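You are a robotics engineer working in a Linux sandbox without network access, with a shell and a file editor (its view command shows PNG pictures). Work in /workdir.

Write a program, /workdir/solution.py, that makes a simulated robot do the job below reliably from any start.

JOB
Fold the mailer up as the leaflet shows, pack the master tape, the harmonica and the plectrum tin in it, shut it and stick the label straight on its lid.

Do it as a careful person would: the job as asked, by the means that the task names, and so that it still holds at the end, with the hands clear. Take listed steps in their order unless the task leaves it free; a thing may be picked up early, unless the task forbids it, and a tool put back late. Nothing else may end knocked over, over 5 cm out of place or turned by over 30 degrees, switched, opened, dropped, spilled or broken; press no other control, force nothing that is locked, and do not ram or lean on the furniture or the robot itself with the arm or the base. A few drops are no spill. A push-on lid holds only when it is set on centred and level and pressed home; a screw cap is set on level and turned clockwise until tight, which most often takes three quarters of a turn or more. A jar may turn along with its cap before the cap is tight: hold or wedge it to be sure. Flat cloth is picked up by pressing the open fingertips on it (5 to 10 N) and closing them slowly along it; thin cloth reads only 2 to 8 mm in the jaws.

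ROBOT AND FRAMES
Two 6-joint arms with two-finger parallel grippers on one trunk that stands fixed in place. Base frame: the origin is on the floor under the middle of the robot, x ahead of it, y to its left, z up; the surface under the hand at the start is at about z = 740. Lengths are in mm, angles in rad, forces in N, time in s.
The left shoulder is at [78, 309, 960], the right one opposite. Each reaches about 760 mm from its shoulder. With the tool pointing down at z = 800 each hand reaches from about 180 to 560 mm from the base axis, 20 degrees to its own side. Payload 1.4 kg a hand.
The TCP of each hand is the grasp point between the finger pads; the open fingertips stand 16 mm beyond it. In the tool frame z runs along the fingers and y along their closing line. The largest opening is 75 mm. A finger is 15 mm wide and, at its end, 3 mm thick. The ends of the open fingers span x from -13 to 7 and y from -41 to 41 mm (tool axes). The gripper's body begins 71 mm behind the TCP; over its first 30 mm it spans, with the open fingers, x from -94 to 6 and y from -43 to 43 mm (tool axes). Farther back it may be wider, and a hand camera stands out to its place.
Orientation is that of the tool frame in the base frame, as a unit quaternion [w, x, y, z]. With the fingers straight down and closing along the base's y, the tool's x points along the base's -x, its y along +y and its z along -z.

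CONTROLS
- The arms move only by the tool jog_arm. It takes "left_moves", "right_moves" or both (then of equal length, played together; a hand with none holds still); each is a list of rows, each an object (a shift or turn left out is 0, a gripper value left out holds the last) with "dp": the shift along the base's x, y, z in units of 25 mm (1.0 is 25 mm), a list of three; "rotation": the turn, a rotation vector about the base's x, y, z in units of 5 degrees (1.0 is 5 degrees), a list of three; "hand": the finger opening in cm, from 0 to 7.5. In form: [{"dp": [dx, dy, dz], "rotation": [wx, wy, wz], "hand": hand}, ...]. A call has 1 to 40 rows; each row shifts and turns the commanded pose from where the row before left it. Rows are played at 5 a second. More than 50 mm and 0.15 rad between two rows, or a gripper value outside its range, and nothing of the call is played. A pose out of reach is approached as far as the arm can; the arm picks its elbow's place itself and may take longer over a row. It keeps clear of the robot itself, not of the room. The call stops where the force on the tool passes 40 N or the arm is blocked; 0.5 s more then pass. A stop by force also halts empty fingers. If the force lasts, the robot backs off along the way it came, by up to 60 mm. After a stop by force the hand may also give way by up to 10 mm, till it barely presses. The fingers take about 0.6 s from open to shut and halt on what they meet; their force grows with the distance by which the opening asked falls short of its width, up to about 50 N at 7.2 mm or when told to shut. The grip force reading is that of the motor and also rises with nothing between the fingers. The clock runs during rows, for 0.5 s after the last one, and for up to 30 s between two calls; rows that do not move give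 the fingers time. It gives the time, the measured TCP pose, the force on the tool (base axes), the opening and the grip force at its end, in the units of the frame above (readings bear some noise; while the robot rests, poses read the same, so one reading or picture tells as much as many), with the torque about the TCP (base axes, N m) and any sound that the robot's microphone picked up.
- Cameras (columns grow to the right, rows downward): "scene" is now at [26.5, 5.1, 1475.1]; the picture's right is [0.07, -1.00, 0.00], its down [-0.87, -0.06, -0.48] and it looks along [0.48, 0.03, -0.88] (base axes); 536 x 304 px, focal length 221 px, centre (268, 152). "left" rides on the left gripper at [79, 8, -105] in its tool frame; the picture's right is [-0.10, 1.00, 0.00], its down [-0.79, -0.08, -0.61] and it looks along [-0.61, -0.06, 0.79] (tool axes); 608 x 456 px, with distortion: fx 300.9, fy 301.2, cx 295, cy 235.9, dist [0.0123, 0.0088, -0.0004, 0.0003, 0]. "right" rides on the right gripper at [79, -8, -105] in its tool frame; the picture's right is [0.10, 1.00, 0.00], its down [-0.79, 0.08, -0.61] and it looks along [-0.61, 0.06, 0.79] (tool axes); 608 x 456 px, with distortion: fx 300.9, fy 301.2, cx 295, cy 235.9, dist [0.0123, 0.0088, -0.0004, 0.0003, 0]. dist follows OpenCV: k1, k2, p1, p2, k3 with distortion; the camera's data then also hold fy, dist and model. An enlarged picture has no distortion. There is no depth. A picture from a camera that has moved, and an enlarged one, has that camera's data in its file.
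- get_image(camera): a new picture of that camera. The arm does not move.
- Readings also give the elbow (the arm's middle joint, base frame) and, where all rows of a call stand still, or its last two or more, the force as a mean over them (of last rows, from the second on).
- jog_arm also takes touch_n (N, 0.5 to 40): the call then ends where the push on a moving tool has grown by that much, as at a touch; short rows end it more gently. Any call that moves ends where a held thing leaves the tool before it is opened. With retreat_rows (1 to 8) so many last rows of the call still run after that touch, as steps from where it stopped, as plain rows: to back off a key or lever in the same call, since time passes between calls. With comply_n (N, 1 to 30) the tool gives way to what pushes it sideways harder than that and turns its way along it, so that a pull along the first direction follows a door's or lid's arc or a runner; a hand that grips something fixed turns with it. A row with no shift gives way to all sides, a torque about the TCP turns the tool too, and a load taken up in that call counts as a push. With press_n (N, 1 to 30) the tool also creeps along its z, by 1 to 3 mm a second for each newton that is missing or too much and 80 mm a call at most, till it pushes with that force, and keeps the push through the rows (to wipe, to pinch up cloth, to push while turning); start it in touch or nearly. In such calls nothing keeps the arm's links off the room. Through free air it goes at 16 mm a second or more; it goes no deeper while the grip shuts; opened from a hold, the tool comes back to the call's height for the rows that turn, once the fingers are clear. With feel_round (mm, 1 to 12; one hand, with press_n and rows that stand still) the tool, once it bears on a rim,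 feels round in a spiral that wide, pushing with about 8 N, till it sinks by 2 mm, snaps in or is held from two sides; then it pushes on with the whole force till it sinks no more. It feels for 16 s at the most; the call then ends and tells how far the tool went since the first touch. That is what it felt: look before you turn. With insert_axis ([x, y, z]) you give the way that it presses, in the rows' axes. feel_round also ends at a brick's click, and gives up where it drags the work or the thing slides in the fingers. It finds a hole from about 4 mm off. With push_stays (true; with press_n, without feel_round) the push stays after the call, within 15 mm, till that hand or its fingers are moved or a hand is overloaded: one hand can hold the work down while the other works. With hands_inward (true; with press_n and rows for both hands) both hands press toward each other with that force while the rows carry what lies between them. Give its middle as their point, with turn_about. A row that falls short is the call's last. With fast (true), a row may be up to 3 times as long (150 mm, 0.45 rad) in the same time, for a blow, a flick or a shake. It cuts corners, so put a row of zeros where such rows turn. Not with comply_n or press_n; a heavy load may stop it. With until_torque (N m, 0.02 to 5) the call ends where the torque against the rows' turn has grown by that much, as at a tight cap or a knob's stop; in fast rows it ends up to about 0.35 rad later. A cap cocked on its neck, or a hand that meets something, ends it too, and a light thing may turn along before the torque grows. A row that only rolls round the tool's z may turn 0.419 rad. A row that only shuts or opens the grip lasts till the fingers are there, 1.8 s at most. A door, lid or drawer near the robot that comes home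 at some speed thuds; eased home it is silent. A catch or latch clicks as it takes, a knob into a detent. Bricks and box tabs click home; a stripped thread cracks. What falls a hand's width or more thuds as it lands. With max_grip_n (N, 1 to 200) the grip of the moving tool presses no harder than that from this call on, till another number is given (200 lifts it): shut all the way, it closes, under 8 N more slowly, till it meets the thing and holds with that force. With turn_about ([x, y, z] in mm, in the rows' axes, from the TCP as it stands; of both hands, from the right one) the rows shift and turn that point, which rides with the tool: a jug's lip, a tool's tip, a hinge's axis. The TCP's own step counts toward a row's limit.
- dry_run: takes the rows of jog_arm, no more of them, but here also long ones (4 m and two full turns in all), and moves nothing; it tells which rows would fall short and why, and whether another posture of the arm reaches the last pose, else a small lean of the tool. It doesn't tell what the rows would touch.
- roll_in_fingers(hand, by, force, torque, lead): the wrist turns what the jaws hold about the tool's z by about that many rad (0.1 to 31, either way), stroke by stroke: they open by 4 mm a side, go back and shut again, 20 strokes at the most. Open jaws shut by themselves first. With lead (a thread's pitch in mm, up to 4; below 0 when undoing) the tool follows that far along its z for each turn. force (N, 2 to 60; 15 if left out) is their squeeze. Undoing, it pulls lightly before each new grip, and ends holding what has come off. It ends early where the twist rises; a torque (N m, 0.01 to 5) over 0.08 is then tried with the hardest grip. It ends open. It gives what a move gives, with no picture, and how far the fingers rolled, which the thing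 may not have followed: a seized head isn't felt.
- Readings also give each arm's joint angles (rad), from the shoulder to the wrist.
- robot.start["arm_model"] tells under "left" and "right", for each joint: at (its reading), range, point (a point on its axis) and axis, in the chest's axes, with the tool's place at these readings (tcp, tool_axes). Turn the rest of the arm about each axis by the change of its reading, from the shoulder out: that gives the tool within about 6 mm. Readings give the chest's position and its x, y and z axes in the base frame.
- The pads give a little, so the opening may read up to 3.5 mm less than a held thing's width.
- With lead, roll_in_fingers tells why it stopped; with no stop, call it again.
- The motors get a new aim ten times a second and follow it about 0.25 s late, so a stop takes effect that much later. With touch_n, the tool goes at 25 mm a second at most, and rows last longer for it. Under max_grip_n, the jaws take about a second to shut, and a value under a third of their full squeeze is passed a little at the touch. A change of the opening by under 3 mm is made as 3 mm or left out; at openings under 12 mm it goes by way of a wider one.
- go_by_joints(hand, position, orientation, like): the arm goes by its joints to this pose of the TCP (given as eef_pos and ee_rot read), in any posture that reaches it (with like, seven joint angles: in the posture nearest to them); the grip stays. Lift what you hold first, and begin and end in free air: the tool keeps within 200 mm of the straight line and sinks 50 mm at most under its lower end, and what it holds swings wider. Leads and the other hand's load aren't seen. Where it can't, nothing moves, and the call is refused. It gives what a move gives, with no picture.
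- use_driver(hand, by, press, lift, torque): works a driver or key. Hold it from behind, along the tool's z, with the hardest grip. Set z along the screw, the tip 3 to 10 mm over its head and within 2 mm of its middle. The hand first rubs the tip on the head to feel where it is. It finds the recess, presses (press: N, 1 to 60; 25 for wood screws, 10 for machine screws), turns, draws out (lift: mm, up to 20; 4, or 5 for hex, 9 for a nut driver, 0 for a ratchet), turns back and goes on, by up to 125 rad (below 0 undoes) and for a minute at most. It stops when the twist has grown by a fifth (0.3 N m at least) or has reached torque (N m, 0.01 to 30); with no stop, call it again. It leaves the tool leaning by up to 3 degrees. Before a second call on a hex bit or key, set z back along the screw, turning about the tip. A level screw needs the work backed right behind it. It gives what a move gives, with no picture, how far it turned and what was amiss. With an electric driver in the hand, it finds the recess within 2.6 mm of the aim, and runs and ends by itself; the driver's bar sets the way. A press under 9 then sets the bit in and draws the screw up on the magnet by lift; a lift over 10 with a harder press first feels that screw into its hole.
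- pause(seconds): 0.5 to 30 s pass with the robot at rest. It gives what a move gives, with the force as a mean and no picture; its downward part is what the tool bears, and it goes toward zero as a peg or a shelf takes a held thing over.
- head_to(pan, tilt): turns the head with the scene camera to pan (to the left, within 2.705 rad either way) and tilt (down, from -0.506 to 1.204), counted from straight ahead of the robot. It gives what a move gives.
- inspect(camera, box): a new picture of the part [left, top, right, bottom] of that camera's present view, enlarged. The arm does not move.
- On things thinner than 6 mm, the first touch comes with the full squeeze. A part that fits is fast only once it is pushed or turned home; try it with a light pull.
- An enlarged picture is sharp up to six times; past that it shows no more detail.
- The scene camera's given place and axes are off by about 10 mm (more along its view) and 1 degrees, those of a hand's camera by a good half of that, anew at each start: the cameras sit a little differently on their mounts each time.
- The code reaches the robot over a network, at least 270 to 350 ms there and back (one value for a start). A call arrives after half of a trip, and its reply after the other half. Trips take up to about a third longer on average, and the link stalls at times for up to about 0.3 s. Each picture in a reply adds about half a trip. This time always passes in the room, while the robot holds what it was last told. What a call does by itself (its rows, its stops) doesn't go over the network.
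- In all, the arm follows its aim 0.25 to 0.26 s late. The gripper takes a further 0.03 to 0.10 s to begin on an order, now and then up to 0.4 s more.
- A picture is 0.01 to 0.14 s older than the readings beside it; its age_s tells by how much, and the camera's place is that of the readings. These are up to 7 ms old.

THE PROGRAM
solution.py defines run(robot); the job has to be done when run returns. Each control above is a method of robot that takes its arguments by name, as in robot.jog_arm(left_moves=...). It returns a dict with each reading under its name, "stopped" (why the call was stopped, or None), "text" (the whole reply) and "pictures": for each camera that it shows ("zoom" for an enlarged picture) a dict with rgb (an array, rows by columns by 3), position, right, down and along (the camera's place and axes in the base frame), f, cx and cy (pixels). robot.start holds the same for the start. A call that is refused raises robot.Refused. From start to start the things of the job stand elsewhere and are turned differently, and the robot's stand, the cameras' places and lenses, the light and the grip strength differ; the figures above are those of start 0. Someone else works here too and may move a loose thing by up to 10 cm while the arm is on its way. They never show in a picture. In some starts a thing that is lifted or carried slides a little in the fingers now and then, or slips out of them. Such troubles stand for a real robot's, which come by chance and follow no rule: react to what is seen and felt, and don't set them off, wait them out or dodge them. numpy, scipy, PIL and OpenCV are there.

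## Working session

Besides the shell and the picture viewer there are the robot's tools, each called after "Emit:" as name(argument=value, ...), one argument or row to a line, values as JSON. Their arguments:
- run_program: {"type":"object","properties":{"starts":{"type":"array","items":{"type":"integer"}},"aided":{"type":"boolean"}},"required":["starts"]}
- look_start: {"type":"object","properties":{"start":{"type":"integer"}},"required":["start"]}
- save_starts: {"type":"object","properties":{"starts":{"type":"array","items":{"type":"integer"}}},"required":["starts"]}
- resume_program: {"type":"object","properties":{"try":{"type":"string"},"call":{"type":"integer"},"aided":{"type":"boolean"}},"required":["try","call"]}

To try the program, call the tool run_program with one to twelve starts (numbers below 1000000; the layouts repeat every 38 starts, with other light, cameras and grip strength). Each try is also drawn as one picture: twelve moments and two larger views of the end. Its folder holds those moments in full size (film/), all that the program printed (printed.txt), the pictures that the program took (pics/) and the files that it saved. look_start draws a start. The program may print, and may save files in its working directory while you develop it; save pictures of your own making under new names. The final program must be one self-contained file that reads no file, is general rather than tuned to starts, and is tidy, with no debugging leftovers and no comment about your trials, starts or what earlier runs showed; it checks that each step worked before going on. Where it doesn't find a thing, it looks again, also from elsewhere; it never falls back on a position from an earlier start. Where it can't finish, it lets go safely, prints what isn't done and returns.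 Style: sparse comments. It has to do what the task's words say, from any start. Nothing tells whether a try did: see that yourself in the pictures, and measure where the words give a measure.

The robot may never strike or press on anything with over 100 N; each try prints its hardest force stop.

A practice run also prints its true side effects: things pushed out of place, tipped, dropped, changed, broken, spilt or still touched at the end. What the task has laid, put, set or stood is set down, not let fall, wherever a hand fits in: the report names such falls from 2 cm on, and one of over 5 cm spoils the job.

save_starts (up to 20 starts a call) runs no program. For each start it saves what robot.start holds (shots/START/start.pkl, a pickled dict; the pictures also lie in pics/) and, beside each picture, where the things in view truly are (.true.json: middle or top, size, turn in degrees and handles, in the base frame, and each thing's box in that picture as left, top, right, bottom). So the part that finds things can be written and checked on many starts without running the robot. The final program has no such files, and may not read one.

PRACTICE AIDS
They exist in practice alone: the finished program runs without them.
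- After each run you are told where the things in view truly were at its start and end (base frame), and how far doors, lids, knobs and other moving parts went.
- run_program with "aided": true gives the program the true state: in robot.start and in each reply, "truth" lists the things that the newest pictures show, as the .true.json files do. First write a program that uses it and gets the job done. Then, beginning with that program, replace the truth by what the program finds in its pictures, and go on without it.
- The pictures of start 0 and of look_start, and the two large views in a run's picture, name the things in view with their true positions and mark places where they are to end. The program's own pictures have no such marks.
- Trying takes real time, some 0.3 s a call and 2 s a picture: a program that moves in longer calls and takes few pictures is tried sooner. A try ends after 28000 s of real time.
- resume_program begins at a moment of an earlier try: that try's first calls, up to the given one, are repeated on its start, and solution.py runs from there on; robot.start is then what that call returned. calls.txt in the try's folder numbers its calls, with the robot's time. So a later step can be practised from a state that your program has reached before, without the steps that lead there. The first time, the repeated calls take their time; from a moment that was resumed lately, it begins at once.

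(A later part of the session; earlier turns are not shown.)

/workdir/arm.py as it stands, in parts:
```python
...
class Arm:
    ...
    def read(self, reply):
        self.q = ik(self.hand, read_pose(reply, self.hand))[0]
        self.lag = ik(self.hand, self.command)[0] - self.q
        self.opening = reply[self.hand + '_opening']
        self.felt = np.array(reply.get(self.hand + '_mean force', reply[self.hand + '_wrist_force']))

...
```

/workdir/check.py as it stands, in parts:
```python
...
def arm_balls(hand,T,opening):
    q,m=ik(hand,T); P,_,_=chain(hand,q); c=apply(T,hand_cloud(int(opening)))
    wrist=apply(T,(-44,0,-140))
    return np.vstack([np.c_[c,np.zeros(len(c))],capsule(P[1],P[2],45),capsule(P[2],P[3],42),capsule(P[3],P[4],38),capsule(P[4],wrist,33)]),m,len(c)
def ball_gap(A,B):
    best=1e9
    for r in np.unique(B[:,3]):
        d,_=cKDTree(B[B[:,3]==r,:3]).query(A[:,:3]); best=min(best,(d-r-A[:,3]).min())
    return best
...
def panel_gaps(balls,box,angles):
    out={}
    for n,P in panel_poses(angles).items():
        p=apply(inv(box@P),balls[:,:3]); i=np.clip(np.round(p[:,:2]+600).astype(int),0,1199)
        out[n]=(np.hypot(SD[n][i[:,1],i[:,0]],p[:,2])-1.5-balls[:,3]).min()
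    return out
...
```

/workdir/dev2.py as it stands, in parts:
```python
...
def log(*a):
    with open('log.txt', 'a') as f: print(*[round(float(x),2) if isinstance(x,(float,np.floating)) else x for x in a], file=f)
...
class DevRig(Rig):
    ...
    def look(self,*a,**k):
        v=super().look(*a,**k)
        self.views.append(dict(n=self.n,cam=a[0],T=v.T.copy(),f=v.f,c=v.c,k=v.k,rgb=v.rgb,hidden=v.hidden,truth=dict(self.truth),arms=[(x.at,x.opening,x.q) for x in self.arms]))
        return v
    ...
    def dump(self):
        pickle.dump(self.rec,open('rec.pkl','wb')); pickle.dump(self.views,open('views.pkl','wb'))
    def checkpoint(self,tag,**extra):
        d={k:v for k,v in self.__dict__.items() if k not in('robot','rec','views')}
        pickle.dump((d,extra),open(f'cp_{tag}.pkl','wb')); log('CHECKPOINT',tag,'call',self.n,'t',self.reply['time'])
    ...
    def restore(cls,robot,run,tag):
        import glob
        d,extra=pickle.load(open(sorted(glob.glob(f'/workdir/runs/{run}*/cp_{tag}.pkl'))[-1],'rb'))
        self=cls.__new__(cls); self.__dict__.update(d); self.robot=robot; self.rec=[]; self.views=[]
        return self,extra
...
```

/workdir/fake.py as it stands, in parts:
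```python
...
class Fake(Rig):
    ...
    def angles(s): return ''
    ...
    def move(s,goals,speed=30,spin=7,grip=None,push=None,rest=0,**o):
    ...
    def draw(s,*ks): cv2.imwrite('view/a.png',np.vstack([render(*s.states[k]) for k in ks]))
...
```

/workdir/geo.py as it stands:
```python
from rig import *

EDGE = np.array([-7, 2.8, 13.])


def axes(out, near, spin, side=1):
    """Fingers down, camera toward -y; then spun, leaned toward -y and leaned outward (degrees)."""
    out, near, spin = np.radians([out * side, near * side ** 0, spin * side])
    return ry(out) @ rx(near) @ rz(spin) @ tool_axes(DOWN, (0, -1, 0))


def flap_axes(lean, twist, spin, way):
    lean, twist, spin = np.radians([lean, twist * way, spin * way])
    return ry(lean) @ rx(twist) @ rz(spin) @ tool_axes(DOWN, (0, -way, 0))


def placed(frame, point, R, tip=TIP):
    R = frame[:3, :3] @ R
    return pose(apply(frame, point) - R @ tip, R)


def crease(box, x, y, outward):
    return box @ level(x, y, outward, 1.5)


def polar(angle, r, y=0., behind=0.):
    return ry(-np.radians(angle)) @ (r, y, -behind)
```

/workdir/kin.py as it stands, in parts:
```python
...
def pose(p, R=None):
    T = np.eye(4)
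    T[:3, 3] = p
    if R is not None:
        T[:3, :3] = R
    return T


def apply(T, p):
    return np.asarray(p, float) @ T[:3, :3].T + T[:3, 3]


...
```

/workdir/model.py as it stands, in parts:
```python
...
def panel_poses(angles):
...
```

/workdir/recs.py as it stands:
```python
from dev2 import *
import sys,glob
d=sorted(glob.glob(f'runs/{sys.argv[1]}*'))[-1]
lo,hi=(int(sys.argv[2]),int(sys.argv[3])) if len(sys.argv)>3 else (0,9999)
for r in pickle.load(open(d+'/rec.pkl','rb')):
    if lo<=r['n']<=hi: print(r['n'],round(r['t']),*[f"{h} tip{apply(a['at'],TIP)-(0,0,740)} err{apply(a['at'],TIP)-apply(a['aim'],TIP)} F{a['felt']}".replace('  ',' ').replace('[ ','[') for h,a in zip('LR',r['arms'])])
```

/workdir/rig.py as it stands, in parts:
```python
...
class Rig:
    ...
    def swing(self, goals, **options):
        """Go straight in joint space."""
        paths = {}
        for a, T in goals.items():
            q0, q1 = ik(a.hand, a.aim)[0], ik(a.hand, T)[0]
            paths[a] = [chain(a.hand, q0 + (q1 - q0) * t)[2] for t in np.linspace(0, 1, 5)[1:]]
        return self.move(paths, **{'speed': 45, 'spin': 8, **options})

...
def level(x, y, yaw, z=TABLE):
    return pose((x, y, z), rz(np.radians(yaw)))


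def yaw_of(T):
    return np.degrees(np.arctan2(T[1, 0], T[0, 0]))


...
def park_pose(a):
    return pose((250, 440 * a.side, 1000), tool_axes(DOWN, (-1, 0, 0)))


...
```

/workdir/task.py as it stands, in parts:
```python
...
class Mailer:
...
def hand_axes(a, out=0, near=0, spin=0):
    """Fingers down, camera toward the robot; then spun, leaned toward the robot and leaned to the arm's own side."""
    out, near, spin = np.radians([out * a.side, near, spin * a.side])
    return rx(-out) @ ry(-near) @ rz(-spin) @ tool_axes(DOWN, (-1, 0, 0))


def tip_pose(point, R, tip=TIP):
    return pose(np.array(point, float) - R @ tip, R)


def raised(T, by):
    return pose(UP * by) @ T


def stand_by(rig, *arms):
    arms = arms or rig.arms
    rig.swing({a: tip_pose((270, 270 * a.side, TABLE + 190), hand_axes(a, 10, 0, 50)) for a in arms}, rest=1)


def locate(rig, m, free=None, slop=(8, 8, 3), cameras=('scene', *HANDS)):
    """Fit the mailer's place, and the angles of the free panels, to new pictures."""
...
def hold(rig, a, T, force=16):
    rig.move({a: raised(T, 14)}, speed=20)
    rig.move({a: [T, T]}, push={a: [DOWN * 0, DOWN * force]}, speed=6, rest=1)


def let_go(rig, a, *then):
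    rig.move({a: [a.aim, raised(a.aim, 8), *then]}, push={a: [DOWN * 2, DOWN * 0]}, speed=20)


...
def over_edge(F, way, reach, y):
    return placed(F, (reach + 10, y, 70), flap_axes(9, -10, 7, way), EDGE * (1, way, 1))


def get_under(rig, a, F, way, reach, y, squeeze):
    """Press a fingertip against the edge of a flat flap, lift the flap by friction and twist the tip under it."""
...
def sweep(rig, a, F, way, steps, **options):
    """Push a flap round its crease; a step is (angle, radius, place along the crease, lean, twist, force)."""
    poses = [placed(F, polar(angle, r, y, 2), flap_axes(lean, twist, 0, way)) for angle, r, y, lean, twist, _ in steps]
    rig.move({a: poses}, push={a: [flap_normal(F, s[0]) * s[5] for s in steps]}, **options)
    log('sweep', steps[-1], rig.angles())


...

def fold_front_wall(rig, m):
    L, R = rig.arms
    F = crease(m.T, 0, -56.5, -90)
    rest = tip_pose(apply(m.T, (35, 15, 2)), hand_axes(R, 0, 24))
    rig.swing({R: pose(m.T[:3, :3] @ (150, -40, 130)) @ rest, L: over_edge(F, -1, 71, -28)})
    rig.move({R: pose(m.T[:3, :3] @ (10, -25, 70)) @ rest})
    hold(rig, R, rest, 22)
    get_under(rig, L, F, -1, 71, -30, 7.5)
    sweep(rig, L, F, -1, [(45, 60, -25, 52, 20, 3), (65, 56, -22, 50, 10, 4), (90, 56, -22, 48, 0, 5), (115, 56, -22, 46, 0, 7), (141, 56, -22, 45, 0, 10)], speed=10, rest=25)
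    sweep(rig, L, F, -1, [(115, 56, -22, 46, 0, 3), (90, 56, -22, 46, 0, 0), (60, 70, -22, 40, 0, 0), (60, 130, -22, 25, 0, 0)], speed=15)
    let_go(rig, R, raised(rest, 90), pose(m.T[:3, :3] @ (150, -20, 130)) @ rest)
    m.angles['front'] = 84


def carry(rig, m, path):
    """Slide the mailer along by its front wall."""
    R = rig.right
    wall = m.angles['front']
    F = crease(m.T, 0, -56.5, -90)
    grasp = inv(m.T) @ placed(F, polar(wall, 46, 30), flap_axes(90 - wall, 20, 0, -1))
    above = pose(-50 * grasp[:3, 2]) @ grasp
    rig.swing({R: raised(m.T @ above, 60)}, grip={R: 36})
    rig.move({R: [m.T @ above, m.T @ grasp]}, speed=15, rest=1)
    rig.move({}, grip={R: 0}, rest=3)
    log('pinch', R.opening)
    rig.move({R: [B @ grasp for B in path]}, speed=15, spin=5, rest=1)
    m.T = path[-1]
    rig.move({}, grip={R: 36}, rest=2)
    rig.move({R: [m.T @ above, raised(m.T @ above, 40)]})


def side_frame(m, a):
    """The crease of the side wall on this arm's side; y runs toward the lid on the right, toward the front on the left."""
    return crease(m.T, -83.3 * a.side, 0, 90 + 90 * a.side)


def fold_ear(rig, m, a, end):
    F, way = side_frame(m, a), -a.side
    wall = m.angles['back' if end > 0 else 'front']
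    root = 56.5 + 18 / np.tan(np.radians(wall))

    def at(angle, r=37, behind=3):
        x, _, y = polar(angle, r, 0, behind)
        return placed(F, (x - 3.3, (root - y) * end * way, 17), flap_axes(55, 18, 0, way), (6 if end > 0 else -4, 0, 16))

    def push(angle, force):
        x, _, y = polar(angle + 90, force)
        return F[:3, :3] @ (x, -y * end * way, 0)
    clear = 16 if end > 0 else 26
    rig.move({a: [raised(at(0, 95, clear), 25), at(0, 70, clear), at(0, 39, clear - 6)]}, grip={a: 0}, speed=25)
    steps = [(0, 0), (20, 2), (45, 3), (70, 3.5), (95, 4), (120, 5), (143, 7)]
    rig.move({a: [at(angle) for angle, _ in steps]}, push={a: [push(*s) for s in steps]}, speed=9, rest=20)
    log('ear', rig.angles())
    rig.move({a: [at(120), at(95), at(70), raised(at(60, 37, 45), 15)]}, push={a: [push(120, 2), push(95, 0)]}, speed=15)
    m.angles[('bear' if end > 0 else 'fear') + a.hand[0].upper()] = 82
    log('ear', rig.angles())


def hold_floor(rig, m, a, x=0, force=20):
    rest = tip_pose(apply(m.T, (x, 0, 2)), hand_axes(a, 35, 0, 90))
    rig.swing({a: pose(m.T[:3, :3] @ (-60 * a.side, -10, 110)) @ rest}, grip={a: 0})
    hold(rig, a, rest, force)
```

```bash
cd /workdir; python3 - <<'E'
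import re
s=open('task.py').read()
a=s.index('def fold_front_wall'); b=s.index('def side_frame')
s=s[:a]+'''def fold_front_wall(rig, m):
    L, R = rig.arms
    F = crease(m.T, 0, -56.5, -90)
    rest = tip_pose(apply(m.T, (35, 15, 2)), hand_axes(R, 5, 24))
    way_in = [tip_pose(apply(m.T, p), hand_axes(R, 5, 28)) for p in ((195, 130, 170), (195, -20, 170), (60, -10, 90))]
    rig.move({R: way_in, L: over_edge(F, -1, 71, -28)}, speed=40)
    hold(rig, R, rest, 22)
    get_under(rig, L, F, -1, 71, -30, 7.5)
    sweep(rig, L, F, -1, [(45, 60, -25, 52, 20, 3), (65, 56, -22, 52, 10, 4), (90, 56, -22, 53, 0, 5), (115, 56, -22, 54, 0, 7), (141, 56, -22, 55, 0, 10)], speed=10, rest=25)
    sweep(rig, L, F, -1, [(115, 56, -22, 54, 0, 3), (90, 56, -22, 50, 0, 0), (60, 70, -22, 40, 0, 0), (60, 130, -22, 25, 0, 0)], speed=15)
    m.angles['front'] = 82
    stand_by(rig, L)
    let_go(rig, R, *way_in[:0:-1])


def carry(rig, m, path):
    """Slide the mailer along by its front wall."""
    R = rig.right
    F = crease(m.T, 0, -56.5, -90)
    grasp = inv(m.T) @ placed(F, polar(m.angles['front'], 44, 40), flap_axes(3, 26, 0, -1))
    above = pose(-45 * grasp[:3, 2]) @ grasp
    rig.move({R: raised(m.T @ above, 25)}, grip={R: 40})
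    rig.move({R: [m.T @ above, m.T @ grasp]}, speed=15, rest=1)
    rig.move({}, grip={R: 0}, rest=3)
    log('pinch', R.opening, rig.angles())
    rig.move({R: [B @ grasp for B in path]}, speed=15, spin=5, rest=1)
    m.T = path[-1]
    rig.move({}, grip={R: 36}, rest=2)
    rig.move({R: [m.T @ above, raised(m.T @ above, 40)]})


'''+s[b:]
a=s.index('def fold_ear'); b=s.index('def hold_floor')
s=s[:a]+'''def fold_ear(rig, m, a, end):
    F, way = side_frame(m, a), -a.side
    wall = m.angles['back' if end > 0 else 'front']
    root = 56.5 + 18 / np.tan(np.radians(wall))

    def at(angle, r=37, behind=3):
        x, _, y = polar(angle, r, 0, behind)
        twist = np.interp(angle, (60, 143), (20, 28) if end > 0 else (18, 6))
        return placed(F, (x - 3.3, (root - y) * end * way, 17), flap_axes(55, twist, 0, way), (6 if end > 0 else -4, 0, 16))

    def push(angle, force):
        x, _, y = polar(angle + 90, force)
        return F[:3, :3] @ (x, -y * end * way, 0)
    clear = 16 if end > 0 else 26
    rig.move({a: [raised(at(0, 95, clear), 25), at(0, 70, clear), at(0, 39, clear - 6)]}, grip={a: 0}, speed=25)
    steps = [(0, 0), (20, 2), (45, 3), (70, 3.5), (95, 4), (120, 5), (143, 7)]
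    rig.move({a: [at(angle) for angle, _ in steps]}, push={a: [push(*s) for s in steps]}, speed=9, rest=20)
    log('ear', rig.angles())
    rig.move({a: [at(120), at(95), at(70), raised(at(30, 80, 0), 15)]}, push={a: [push(120, 2), push(95, 0)]}, speed=15)
    m.angles[('bear' if end > 0 else 'fear') + a.hand[0].upper()] = 82
    log('ear', rig.angles())


'''+s[b:]
open('task.py','w').write(s)
E
cat > t3.py <<'E'
from fake import *
from task import *
m=Mailer(level(405,45,180)); g=Fake(m); L,R=g.arms
m.angles['back']=78
fold_front_wall(g,m); g.swing({L:park_pose(L)}); m.angles['front']=81
print('carry'); g.skip=('front',)
carry(g,m,[level(405+5*t,45-45*t,180+90*t) for t in np.linspace(0,1,7)[1:]]); stand_by(g)
print('ears'); hold_floor(g,m,L); g.skip=('fearR',); fold_ear(g,m,R,-1);  g.skip=('bearR',); fold_ear(g,m,R,1)
g.draw(-2,-5)
E
python3 t3.py
```

```text
1 hold 65 rlid 7 wp0; rwingR 7 wp0
2 hold 66 rlid 5 wp0; rwingR 5 wp0; rback 5 wp0
11 let_go 70 rback 5 wp0; rlid 5 wp0; rwingR 5 wp0
carry
16 carry 151 rwingR -1 wp4; rlid -6 wp5; rback -1 wp4; rtuck -28 wp5; rbearR 0 wp4
ears
27 fold_ear 178 rwingR -1 wp6; rtable 24 wp6
28 fold_ear 180 rtable 24 wp0; rwingR -1 wp0
```

View /workdir/view/a.png

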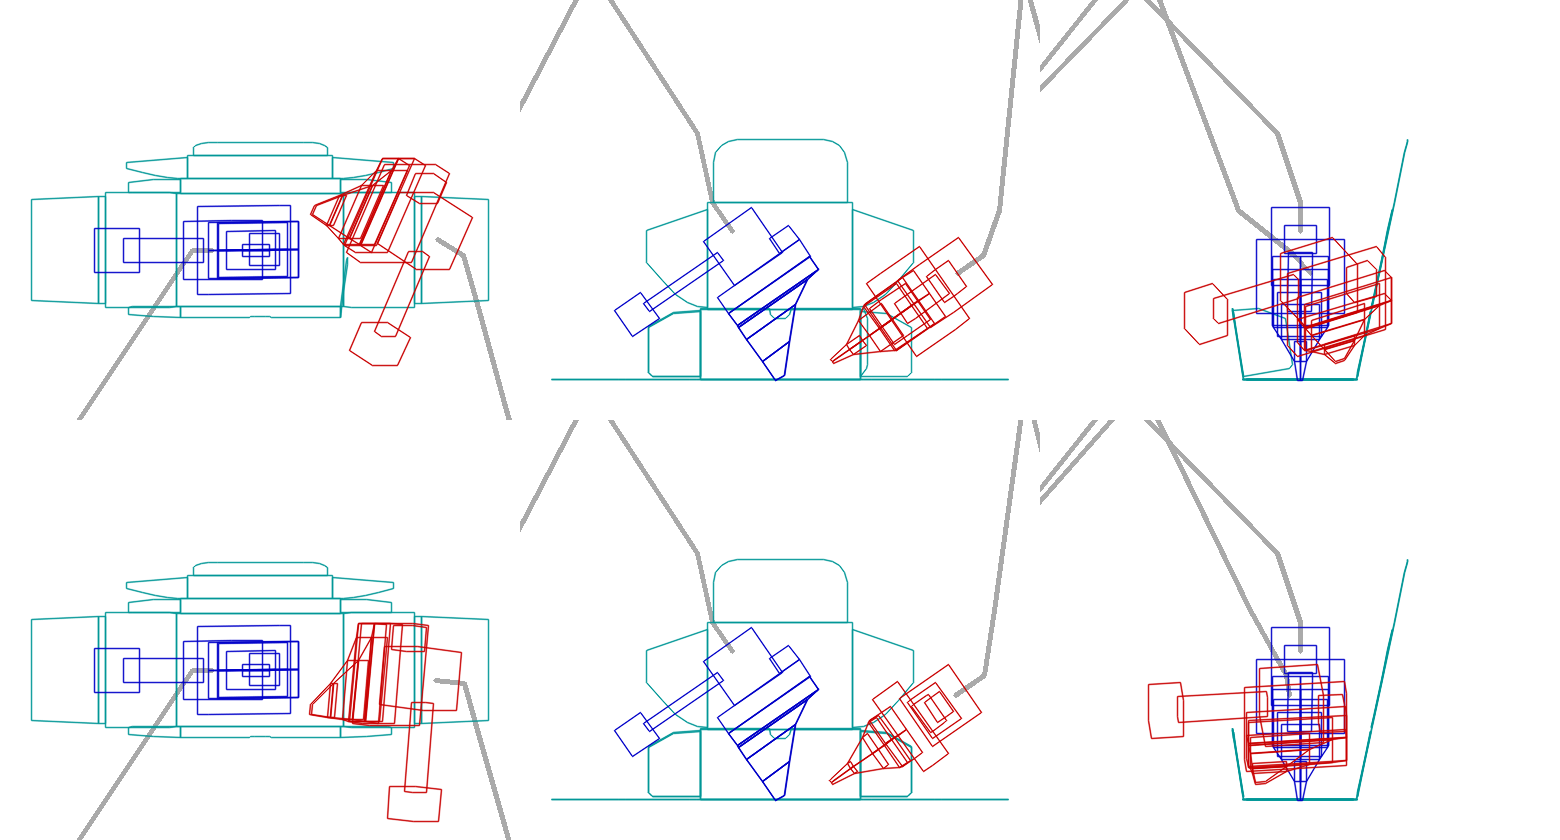

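```bash
cd /workdir; cat > opt.py <<'E'
from fake import *
from task import *
import itertools
def clear(m,hand,T,opening=0,skip=(),other=None,tipzone=14,table=22):
    b,mg,n=arm_balls(hand,T,opening); loc=apply(inv(T),b[:,:3])[:,2]
    g={k:v for k,v in panel_gaps(b[loc<16-tipzone],m.T,m.angles).items() if k not in skip and panel_poses(m.angles)[k][2,2]<.99}
    g['table']=(b[loc<-30,2]-b[loc<-30,3]).min()-740-table+10; g['joint']=np.degrees(mg)*2
    c=b[:n,:3]; g['body']=np.maximum(c[:,0]-150,c[:,2]-855).min()
    if other is not None: g['hands']=ball_gap(b,other)-20
    return g
def best(m,hand,f,grid,top=4,**k):
    out=[]
    for p in itertools.product(*grid):
        g=clear(m,hand,f(*p),**k); v=np.array(list(g.values())); out.append((-5*np.log(np.exp(-v/5).sum()),p,g))
    out.sort(key=lambda x:-x[0])
    for s,p,g in out[:top]: print(p,{k:round(v) for k,v in g.items() if v<18})
E
cat > t4.py <<'E'
from opt import *
m=Mailer(level(410,0,-90)); m.angles=dict(back=80,front=82,fearR=82)
g=Fake(m); L,R=g.arms; a=R; end=1
F, way = side_frame(m, a), -a.side
root = 56.5 + 18 / np.tan(np.radians(80))
for angle in (0,45,90,120,143):
    m.angles['bearR']=angle; print(angle)
    x,_,y=polar(angle,37,0,3)
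    best(m,'right',lambda l,t,s:placed(F,(x-3.3,(root-y)*end*way,17),flap_axes(l,t,s,way),(6,0,16)),[(45,55,65),(15,25,35,45),(-30,-15,0,15,30)],top=3)
E
python3 t4.py
```

```text
0
(45, 45, -30) {'bearR': 0, 'table': 10}
(45, 35, -30) {'bearR': 0, 'table': 18}
(45, 25, -30) {'bearR': -1, 'table': 16}
45
(55, 15, 0) {'bearR': 4, 'table': 16}
(45, 15, -30) {'bearR': 4, 'table': 12}
(45, 15, -15) {'bearR': 3}
90
(45, 25, -30) {'bearR': 9, 'table': 16}
(55, 25, -15) {'bearR': 10, 'table': 12}
(45, 35, -30) {'fearR': 17, 'bearR': 8, 'table': 18}
120
(55, 25, -15) {'fearR': 17, 'bearR': 12, 'wingR': 18, 'table': 12}
(45, 25, -30) {'fearR': 13, 'bearR': 10, 'wingR': 18, 'table': 16}
(45, 35, -30) {'fearR': 7, 'bearR': 11, 'table': 18}
143
(45, 35, -30) {'front': 14, 'back': 14, 'fearR': 5, 'bearR': 10, 'wingR': 18, 'table': 18}
(55, 35, -15) {'front': 15, 'back': 13, 'fearR': 10, 'bearR': 9, 'wingR': 16, 'table': 6}
(45, 25, -30) {'back': 8, 'fearR': 14, 'bearR': 5, 'wingR': 5, 'table': 16}
```

```bash
cd /workdir; python3 - <<'E'
s=open('task.py').read()
s=s.replace('''        twist = np.interp(angle, (60, 143), (20, 28) if end > 0 else (18, 6))
        return placed(F, (x - 3.3, (root - y) * end * way, 17), flap_axes(55, twist, 0, way), (6 if end > 0 else -4, 0, 16))''','''        lean, twist, spin = (np.interp(angle, (45, 143), v) for v in (((53, 49), (15, 31), (0, -23)) if end > 0 else ((55, 55), (18, 6), (0, 0))))
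        return placed(F, (x - 3.3, (root - y) * end * way, 17), flap_axes(lean, twist, spin, way), (6 if end > 0 else -4, 0, 16))''')
s=s.replace("rest = tip_pose(apply(m.T, (35, 15, 2)), hand_axes(R, 5, 24))","rest = tip_pose(apply(m.T, (35, 13, 2)), hand_axes(R, 3, 24))")
s=s.replace("hand_axes(R, 5, 28)","hand_axes(R, 3, 28)")
open('task.py','w').write(s)
E
python3 t3.py
cat > solution.py <<'E'
import sys
sys.path.insert(0,'/workdir')
from dev2 import *
import task
from task import *
task.log=log
def run(robot):
    g,e=DevRig.restore(robot,'030','front'); L,R=g.arms; m=e['m']
    try:
        g.swing({L:park_pose(L)})
        x,y=m.T[:2,3]; w=yaw_of(m.T)%360
        carry(g,m,[level(x+(415-x)*t,y-y*t,w+(270-w)*t) for t in np.linspace(0,1,7)[1:]])
        stand_by(g); locate(g,m,{'back':5,'lid':5,'front':5})
        g.checkpoint('turned',m=m)
        hold_floor(g,m,L)
        fold_ear(g,m,R,-1); g.look('scene',(200,100,340,200))
        fold_ear(g,m,R,1)
        stand_by(g,R)
        locate(g,m,{'back':5,'lid':5,'front':5,'fearR':10,'bearR':10},cameras=('scene','right'))
        log(g.angles())
        g.checkpoint('ears',m=m)
    finally: g.dump()
E
```

```text
8 sweep 108 hands 31 wp4 L[  2. -44. -66.] R[-94.  44. -66.]
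carry
16 carry 151 rwingR -1 wp4; rlid -6 wp5; rback -1 wp4; rtuck -28 wp5; rbearR 0 wp4
ears
```

Emit:
resume_program(
  try="030_start21",
  call=121,
  aided=true,
)

```text
start 21: the program ran to its end; ended at 327 s after 24 calls; force stops 0; side effects: post box front is still touched; post box back is still touched; picture: runs/031_start21/film.png
truly, at the start (base frame, mm): mailer middle [402.0, -11.0, 741.0], turned -102.0 degrees; master tape middle [550.0, -368.0, 752.0], turned 83.0 degrees; mailer inside top [406.0, -12.0, 743.0], turned -102.0 degrees; harmonica middle [455.0, -352.0, 753.0], turned 76.0 degrees; plectrum tin middle [369.0, -336.0, 752.0], turned 86.0 degrees; label middle [439.0, 334.0, 815.0], turned -97.0 degrees; label feeder middle [476.0, 329.0, 777.0], turned -97.0 degrees; mailer left inner wall middle [443.0, 181.0, 741.0], turned to 0.0 degrees (shut 90.0, open 0.0); purple post tray middle [463.0, -353.0, 746.0], turned 80.0 degrees; mailer left wall top middle [435.0, 144.0, 741.0], turned to 0.0 degrees (shut 90.0, open 0.0); mailer left front ear middle [335.0, 111.0, 741.0], turned to -0.0 degrees (shut 90.0, open 0.0); mailer left outer wall middle [427.0, 106.0, 741.0], turned to -0.0 degrees (shut 90.0, open 0.0); mailer right inner wall middle [362.0, -203.0, 741.0], turned to 0.0 degrees (shut 90.0, open 0.0); mailer front wall middle [313.0, 8.0, 741.0], turned to 0.0 degrees (shut 90.0, open 0.0); mailer left back ear middle [513.0, 74.0, 741.0], turned to 0.0 degrees (shut 90.0, open 0.0)
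truly, at the end (base frame, mm): mailer middle [445.0, 85.0, 750.0], turned 165.0 degrees; master tape middle [551.0, -372.0, 752.0], turned 85.0 degrees; mailer inside top [444.0, 81.0, 751.0], turned 165.0 degrees; harmonica middle [456.0, -358.0, 753.0], turned 78.0 degrees; plectrum tin middle [370.0, -345.0, 752.0], turned 88.0 degrees; label middle [439.0, 334.0, 815.0], turned -97.0 degrees; mailer back wall middle [422.0, -3.0, 741.0], turned to 8.5 degrees (shut 90.0, open 0.0); mailer right back ear middle [321.0, 25.0, 742.0], turned to 1.3 degrees (shut 90.0, open 0.0); mailer lid middle [400.0, -91.0, 742.0], turned to 0.3 degrees (shut 90.0, open 0.0); mailer left back ear middle [525.0, -28.0, 742.0], turned to 0.1 degrees (shut 90.0, open 0.0); mailer right lid wing middle [305.0, -66.0, 742.0], turned to 1.3 degrees (shut 90.0, open 0.0); mailer front wall middle [456.0, 126.0, 790.0], turned to 104.6 degrees (shut 90.0, open 0.0); mailer right outer wall middle [330.0, 115.0, 751.0], turned to 1.3 degrees (shut 90.0, open 0.0); mailer left lid wing middle [495.0, -115.0, 742.0], turned to 0.2 degrees (shut 90.0, open 0.0); mailer right front ear middle [354.0, 153.0, 790.0], turned to -0.6 degrees (shut 90.0, open 0.0); mailer left outer wall middle [561.0, 55.0, 751.0], turned to 1.1 degrees (shut 90.0, open 0.0)
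truly, parts that move: mailer left inner wall turns from 90 (shut) to 0 (open) degrees: 0 at the start, 0 to 0 on the way, 0 at the end; mailer left wall top turns from 90 (shut) to 0 (open) degrees: 0 at the start, 0 to 0 on the way, 0 at the end; mailer left front ear turns from 90 (shut) to 0 (open) degrees: -0 at the start, -8.6 to 0.1 on the way, -0.7 at the end; mailer left outer wall turns from 90 (shut) to 0 (open) degrees: -0 at the start, -0 to 1.1 on the way, 1.1 at the end; mailer right inner wall turns from 90 (shut) to 0 (open) degrees: 0 at the start, 0 to 0 on the way, 0 at the end; mailer front wall turns from 90 (shut) to 0 (open) degrees: 0 at the start, 0 to 139.3 on the way, 104.6 at the end; mailer left back ear turns from 90 (shut) to 0 (open) degrees: 0 at the start, -10.5 to 0.1 on the way, 0.1 at the end; mailer right front ear turns from 90 (shut) to 0 (open) degrees: 0.1 at the start, -8.6 to 0.1 on the way, -0.6 at the end
```

```bash
cd /workdir; cat $(ls -d runs/* | tail -1)/log.txt
```

```text
pinch 0.0 back=135.7 front=79.1 lid=1.6 bearR=-2.3 fearR=-0.6 wingR=3.9 outerR=0.2 tuck=-1.0
locate [414.6  -1.7] -89.51 {'back': 78, 'lid': -2, 'front': 82} moved [ 1.7 -0.4  0.5] sd [2.7 2.9 0.9 2.8 4.1 5. ] 43 1287
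CHECKPOINT turned call 132 t 282.6
ear back=8.5 front=104.6 wingL=0.2 lid=0.3 bearR=1.3 fearR=-0.6 wingR=1.3 outerR=1.3 tuck=-0.5
ear back=8.5 front=104.6 wingL=0.2 lid=0.3 bearR=1.3 fearR=-0.6 wingR=1.3 outerR=1.3 tuck=-0.5
ear back=8.5 front=104.6 wingL=0.2 lid=0.3 bearR=1.3 fearR=-0.6 wingR=1.3 outerR=1.3 tuck=-0.5
ear back=8.5 front=104.6 wingL=0.2 lid=0.3 bearR=1.3 fearR=-0.6 wingR=1.3 outerR=1.3 tuck=-0.5
locate [408.3   0.3] -91.62 {'back': 78, 'lid': -2, 'front': 82, 'fearR': 82, 'bearR': 82} moved [-2.  -6.3 -2.1] sd [ 4.1  4.2  1.4  4.9  4.9  5.  10.  10. ] 17 881
back=8.5 front=104.6 wingL=0.2 outerL=1.1 lid=0.3 bearR=1.3 fearR=-0.6 wingR=1.3 outerR=1.3
CHECKPOINT ears call 145 t 325.7
```

```bash
cd /workdir; cut -c1-110 runs/030_start21/calls.txt | tail -48; cat runs/030_start21/log.txt; python3 recs.py 031 0 135
```

```text
134 264.9 s dry_run
135 265.2 s dry_run
136 265.5 s dry_run
137 265.8 s dry_run
138 266.1 s dry_run
139 266.4 s dry_run
140 266.7 s dry_run
141 267.1 s dry_run
142 267.4 s dry_run
143 267.7 s dry_run
144 268.0 s dry_run
145 268.3 s dry_run
146 268.6 s dry_run
147 268.9 s dry_run
148 269.3 s dry_run
149 269.7 s dry_run
150 270.0 s dry_run
151 270.3 s dry_run
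152 270.6 s dry_run
153 270.9 s dry_run
154 271.2 s dry_run
155 271.6 s dry_run
156 271.9 s dry_run
157 272.2 s dry_run
158 272.5 s dry_run
159 272.8 s dry_run
160 273.1 s dry_run
161 273.4 s dry_run
162 273.7 s dry_run
163 274.0 s dry_run
164 274.3 s dry_run
165 274.7 s dry_run
166 275.0 s dry_run
167 275.3 s dry_run
168 275.6 s dry_run
169 275.9 s dry_run
170 276.2 s dry_run
171 276.6 s dry_run
172 276.9 s dry_run
173 277.2 s dry_run
174 277.5 s dry_run
175 277.8 s dry_run
176 278.1 s dry_run
177 278.4 s dry_run
178 278.8 s dry_run
179 279.1 s dry_run
180 279.4 s dry_run
181 279.7 s dry_run
under -5.4 3.81 back=1.3 lid=2.1 tuck=0.3
sweep (63, 200, 5, 72, 15, 1) back=54.4 front=0.2 wingL=0.2 lid=12.0 tuck=3.6
sweep (141, 60, 5, 42, 15, 10) back=140.2 front=0.2 bearL=-10.5 wingL=0.2 lid=-5.7 bearR=-10.5
sweep (40, 140, 5, 55, 15, 0) back=78.6 front=0.2 bearL=-10.5 wingL=0.2 lid=0.2 bearR=-0.8 tuck=-1.3
locate [408.7  51. ] 179.77 {'back': 80, 'lid': -2} moved [-0.   0.2  0.7] sd [1.4 1.3 0.2 0.9 1.3] 705 1093
CHECKPOINT back call 100 t 204.6
under -4.89 -23.75 back=77.3 front=1.1 bearL=-0.8 lid=0.2 bearR=-0.8
under -7.89 0.73 back=76.2 front=9.5 bearL=-0.8 lid=0.2 bearR=-0.8
  TIGHT 115 hands 10 joint margins [41.5 64.7]
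sweep (141, 56, -22, 45, 0, 10) back=76.2 front=139.3 bearL=-0.8 fearL=-8.6 lid=0.2 bearR=-0.8 fearR=-8.6
sweep (60, 130, -22, 25, 0, 0) back=76.2 front=80.6 bearL=-0.8 fearL=-0.7 lid=0.2 bearR=-0.8 fearR=-0.7
locate [410.3  44.2] 176.11 {'back': 78, 'lid': -2, 'front': 82} moved [-1.6  6.8 -3.7] sd [1.5 1.4 0.2 0.9 1.3 0.8] 684 1143
front=80.6 lid=0.2 fearR=-0.7 tuck=-1.2
CHECKPOINT front call 121 t 258.0
122 262 L tip[250. 439.7 240.6] err[1. -0.3 -3.4] F[-1.2 -0.7 -1.1] R tip[271.4 -272.1 189.6] err[1.4 -2.1 -0.4] F[1. 0.8 0.5]
123 266 L tip[249.1 439.8 241. ] err[0.1 -0.2 -3. ] F[-2.4 -0.7 -2.4] R tip[356.7 114.6 109.8] err[1.7 1.9 -0.7] F[-1.6 -3.9 0.2]
124 269 L tip[249.3 439.8 241.2] err[0.3 -0.2 -2.8] F[-2.2 -1.3 -1.2] R tip[376.4 115.6 56.4] err[1.8 6.4 11.3] F[-1.  0.2 4.6]
125 270 L tip[249.4 439.9 241.2] err[0.4 -0.1 -2.8] F[-1.6 -0.9 -1.2] R tip[375.8 114.6 49.3] err[1.1 5.5 4.2] F[-2. -1.9 2.9]
126 276 L tip[249.6 440.3 241.5] err[0.6 0.3 -2.5] F[-0.9 -0.7 -1.3] R tip[354.3 -41.8 44.4] err[1.7 -1.8 -0.7] F[-1.2 -0.4 -1.6]
127 278 L tip[249.4 440. 241.4] err[0.4 0. -2.6] F[-1.4 -1.2 -1. ] R tip[353.8 -39.9 45.3] err[1.2 0.1 0.2] F[1.1 0.6 -0.9]
128 280 L tip[249.5 440.1 241.5] err[0.5 0.1 -2.5] F[0. -1. -0.8] R tip[355.6 -59.3 128. ] err[5.2 0.5 2.5] F[-0.8 -0.2 -0.8]
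129 283 L tip[269.7 269.3 190.9] err[-0.3 -0.7 0.9] F[1.6 0.8 0.1] R tip[271.2 -269.3 189.9] err[1.2 0.7 -0.1] F[2.1 1. 0.6]
133 288 L tip[398.9 60. 106.4] err[-5.2 1.7 -5.6] F[-2.3 1. -0.4] R tip[270.8 -269.5 189.8] err[0.8 0.5 -0.2] F[1.6 1. 0. ]
134 290 L tip[411.4  0.1 16.8] err[-3.2 1.8 0.8] F[-3.3 2.9 2.9] R tip[270.5 -269.6 189.8] err[0.5 0.4 -0.2] F[1.7 -1.7 0.7]
135 293 L tip[408.7 -1.1 -2. ] err[-5.9 0.6 -4. ] F[-0.1 0. 23.1] R tip[270.3 -269.8 189.7] err[0.3 0.2 -0.3] F[1.9 0.1 -0.3]
```

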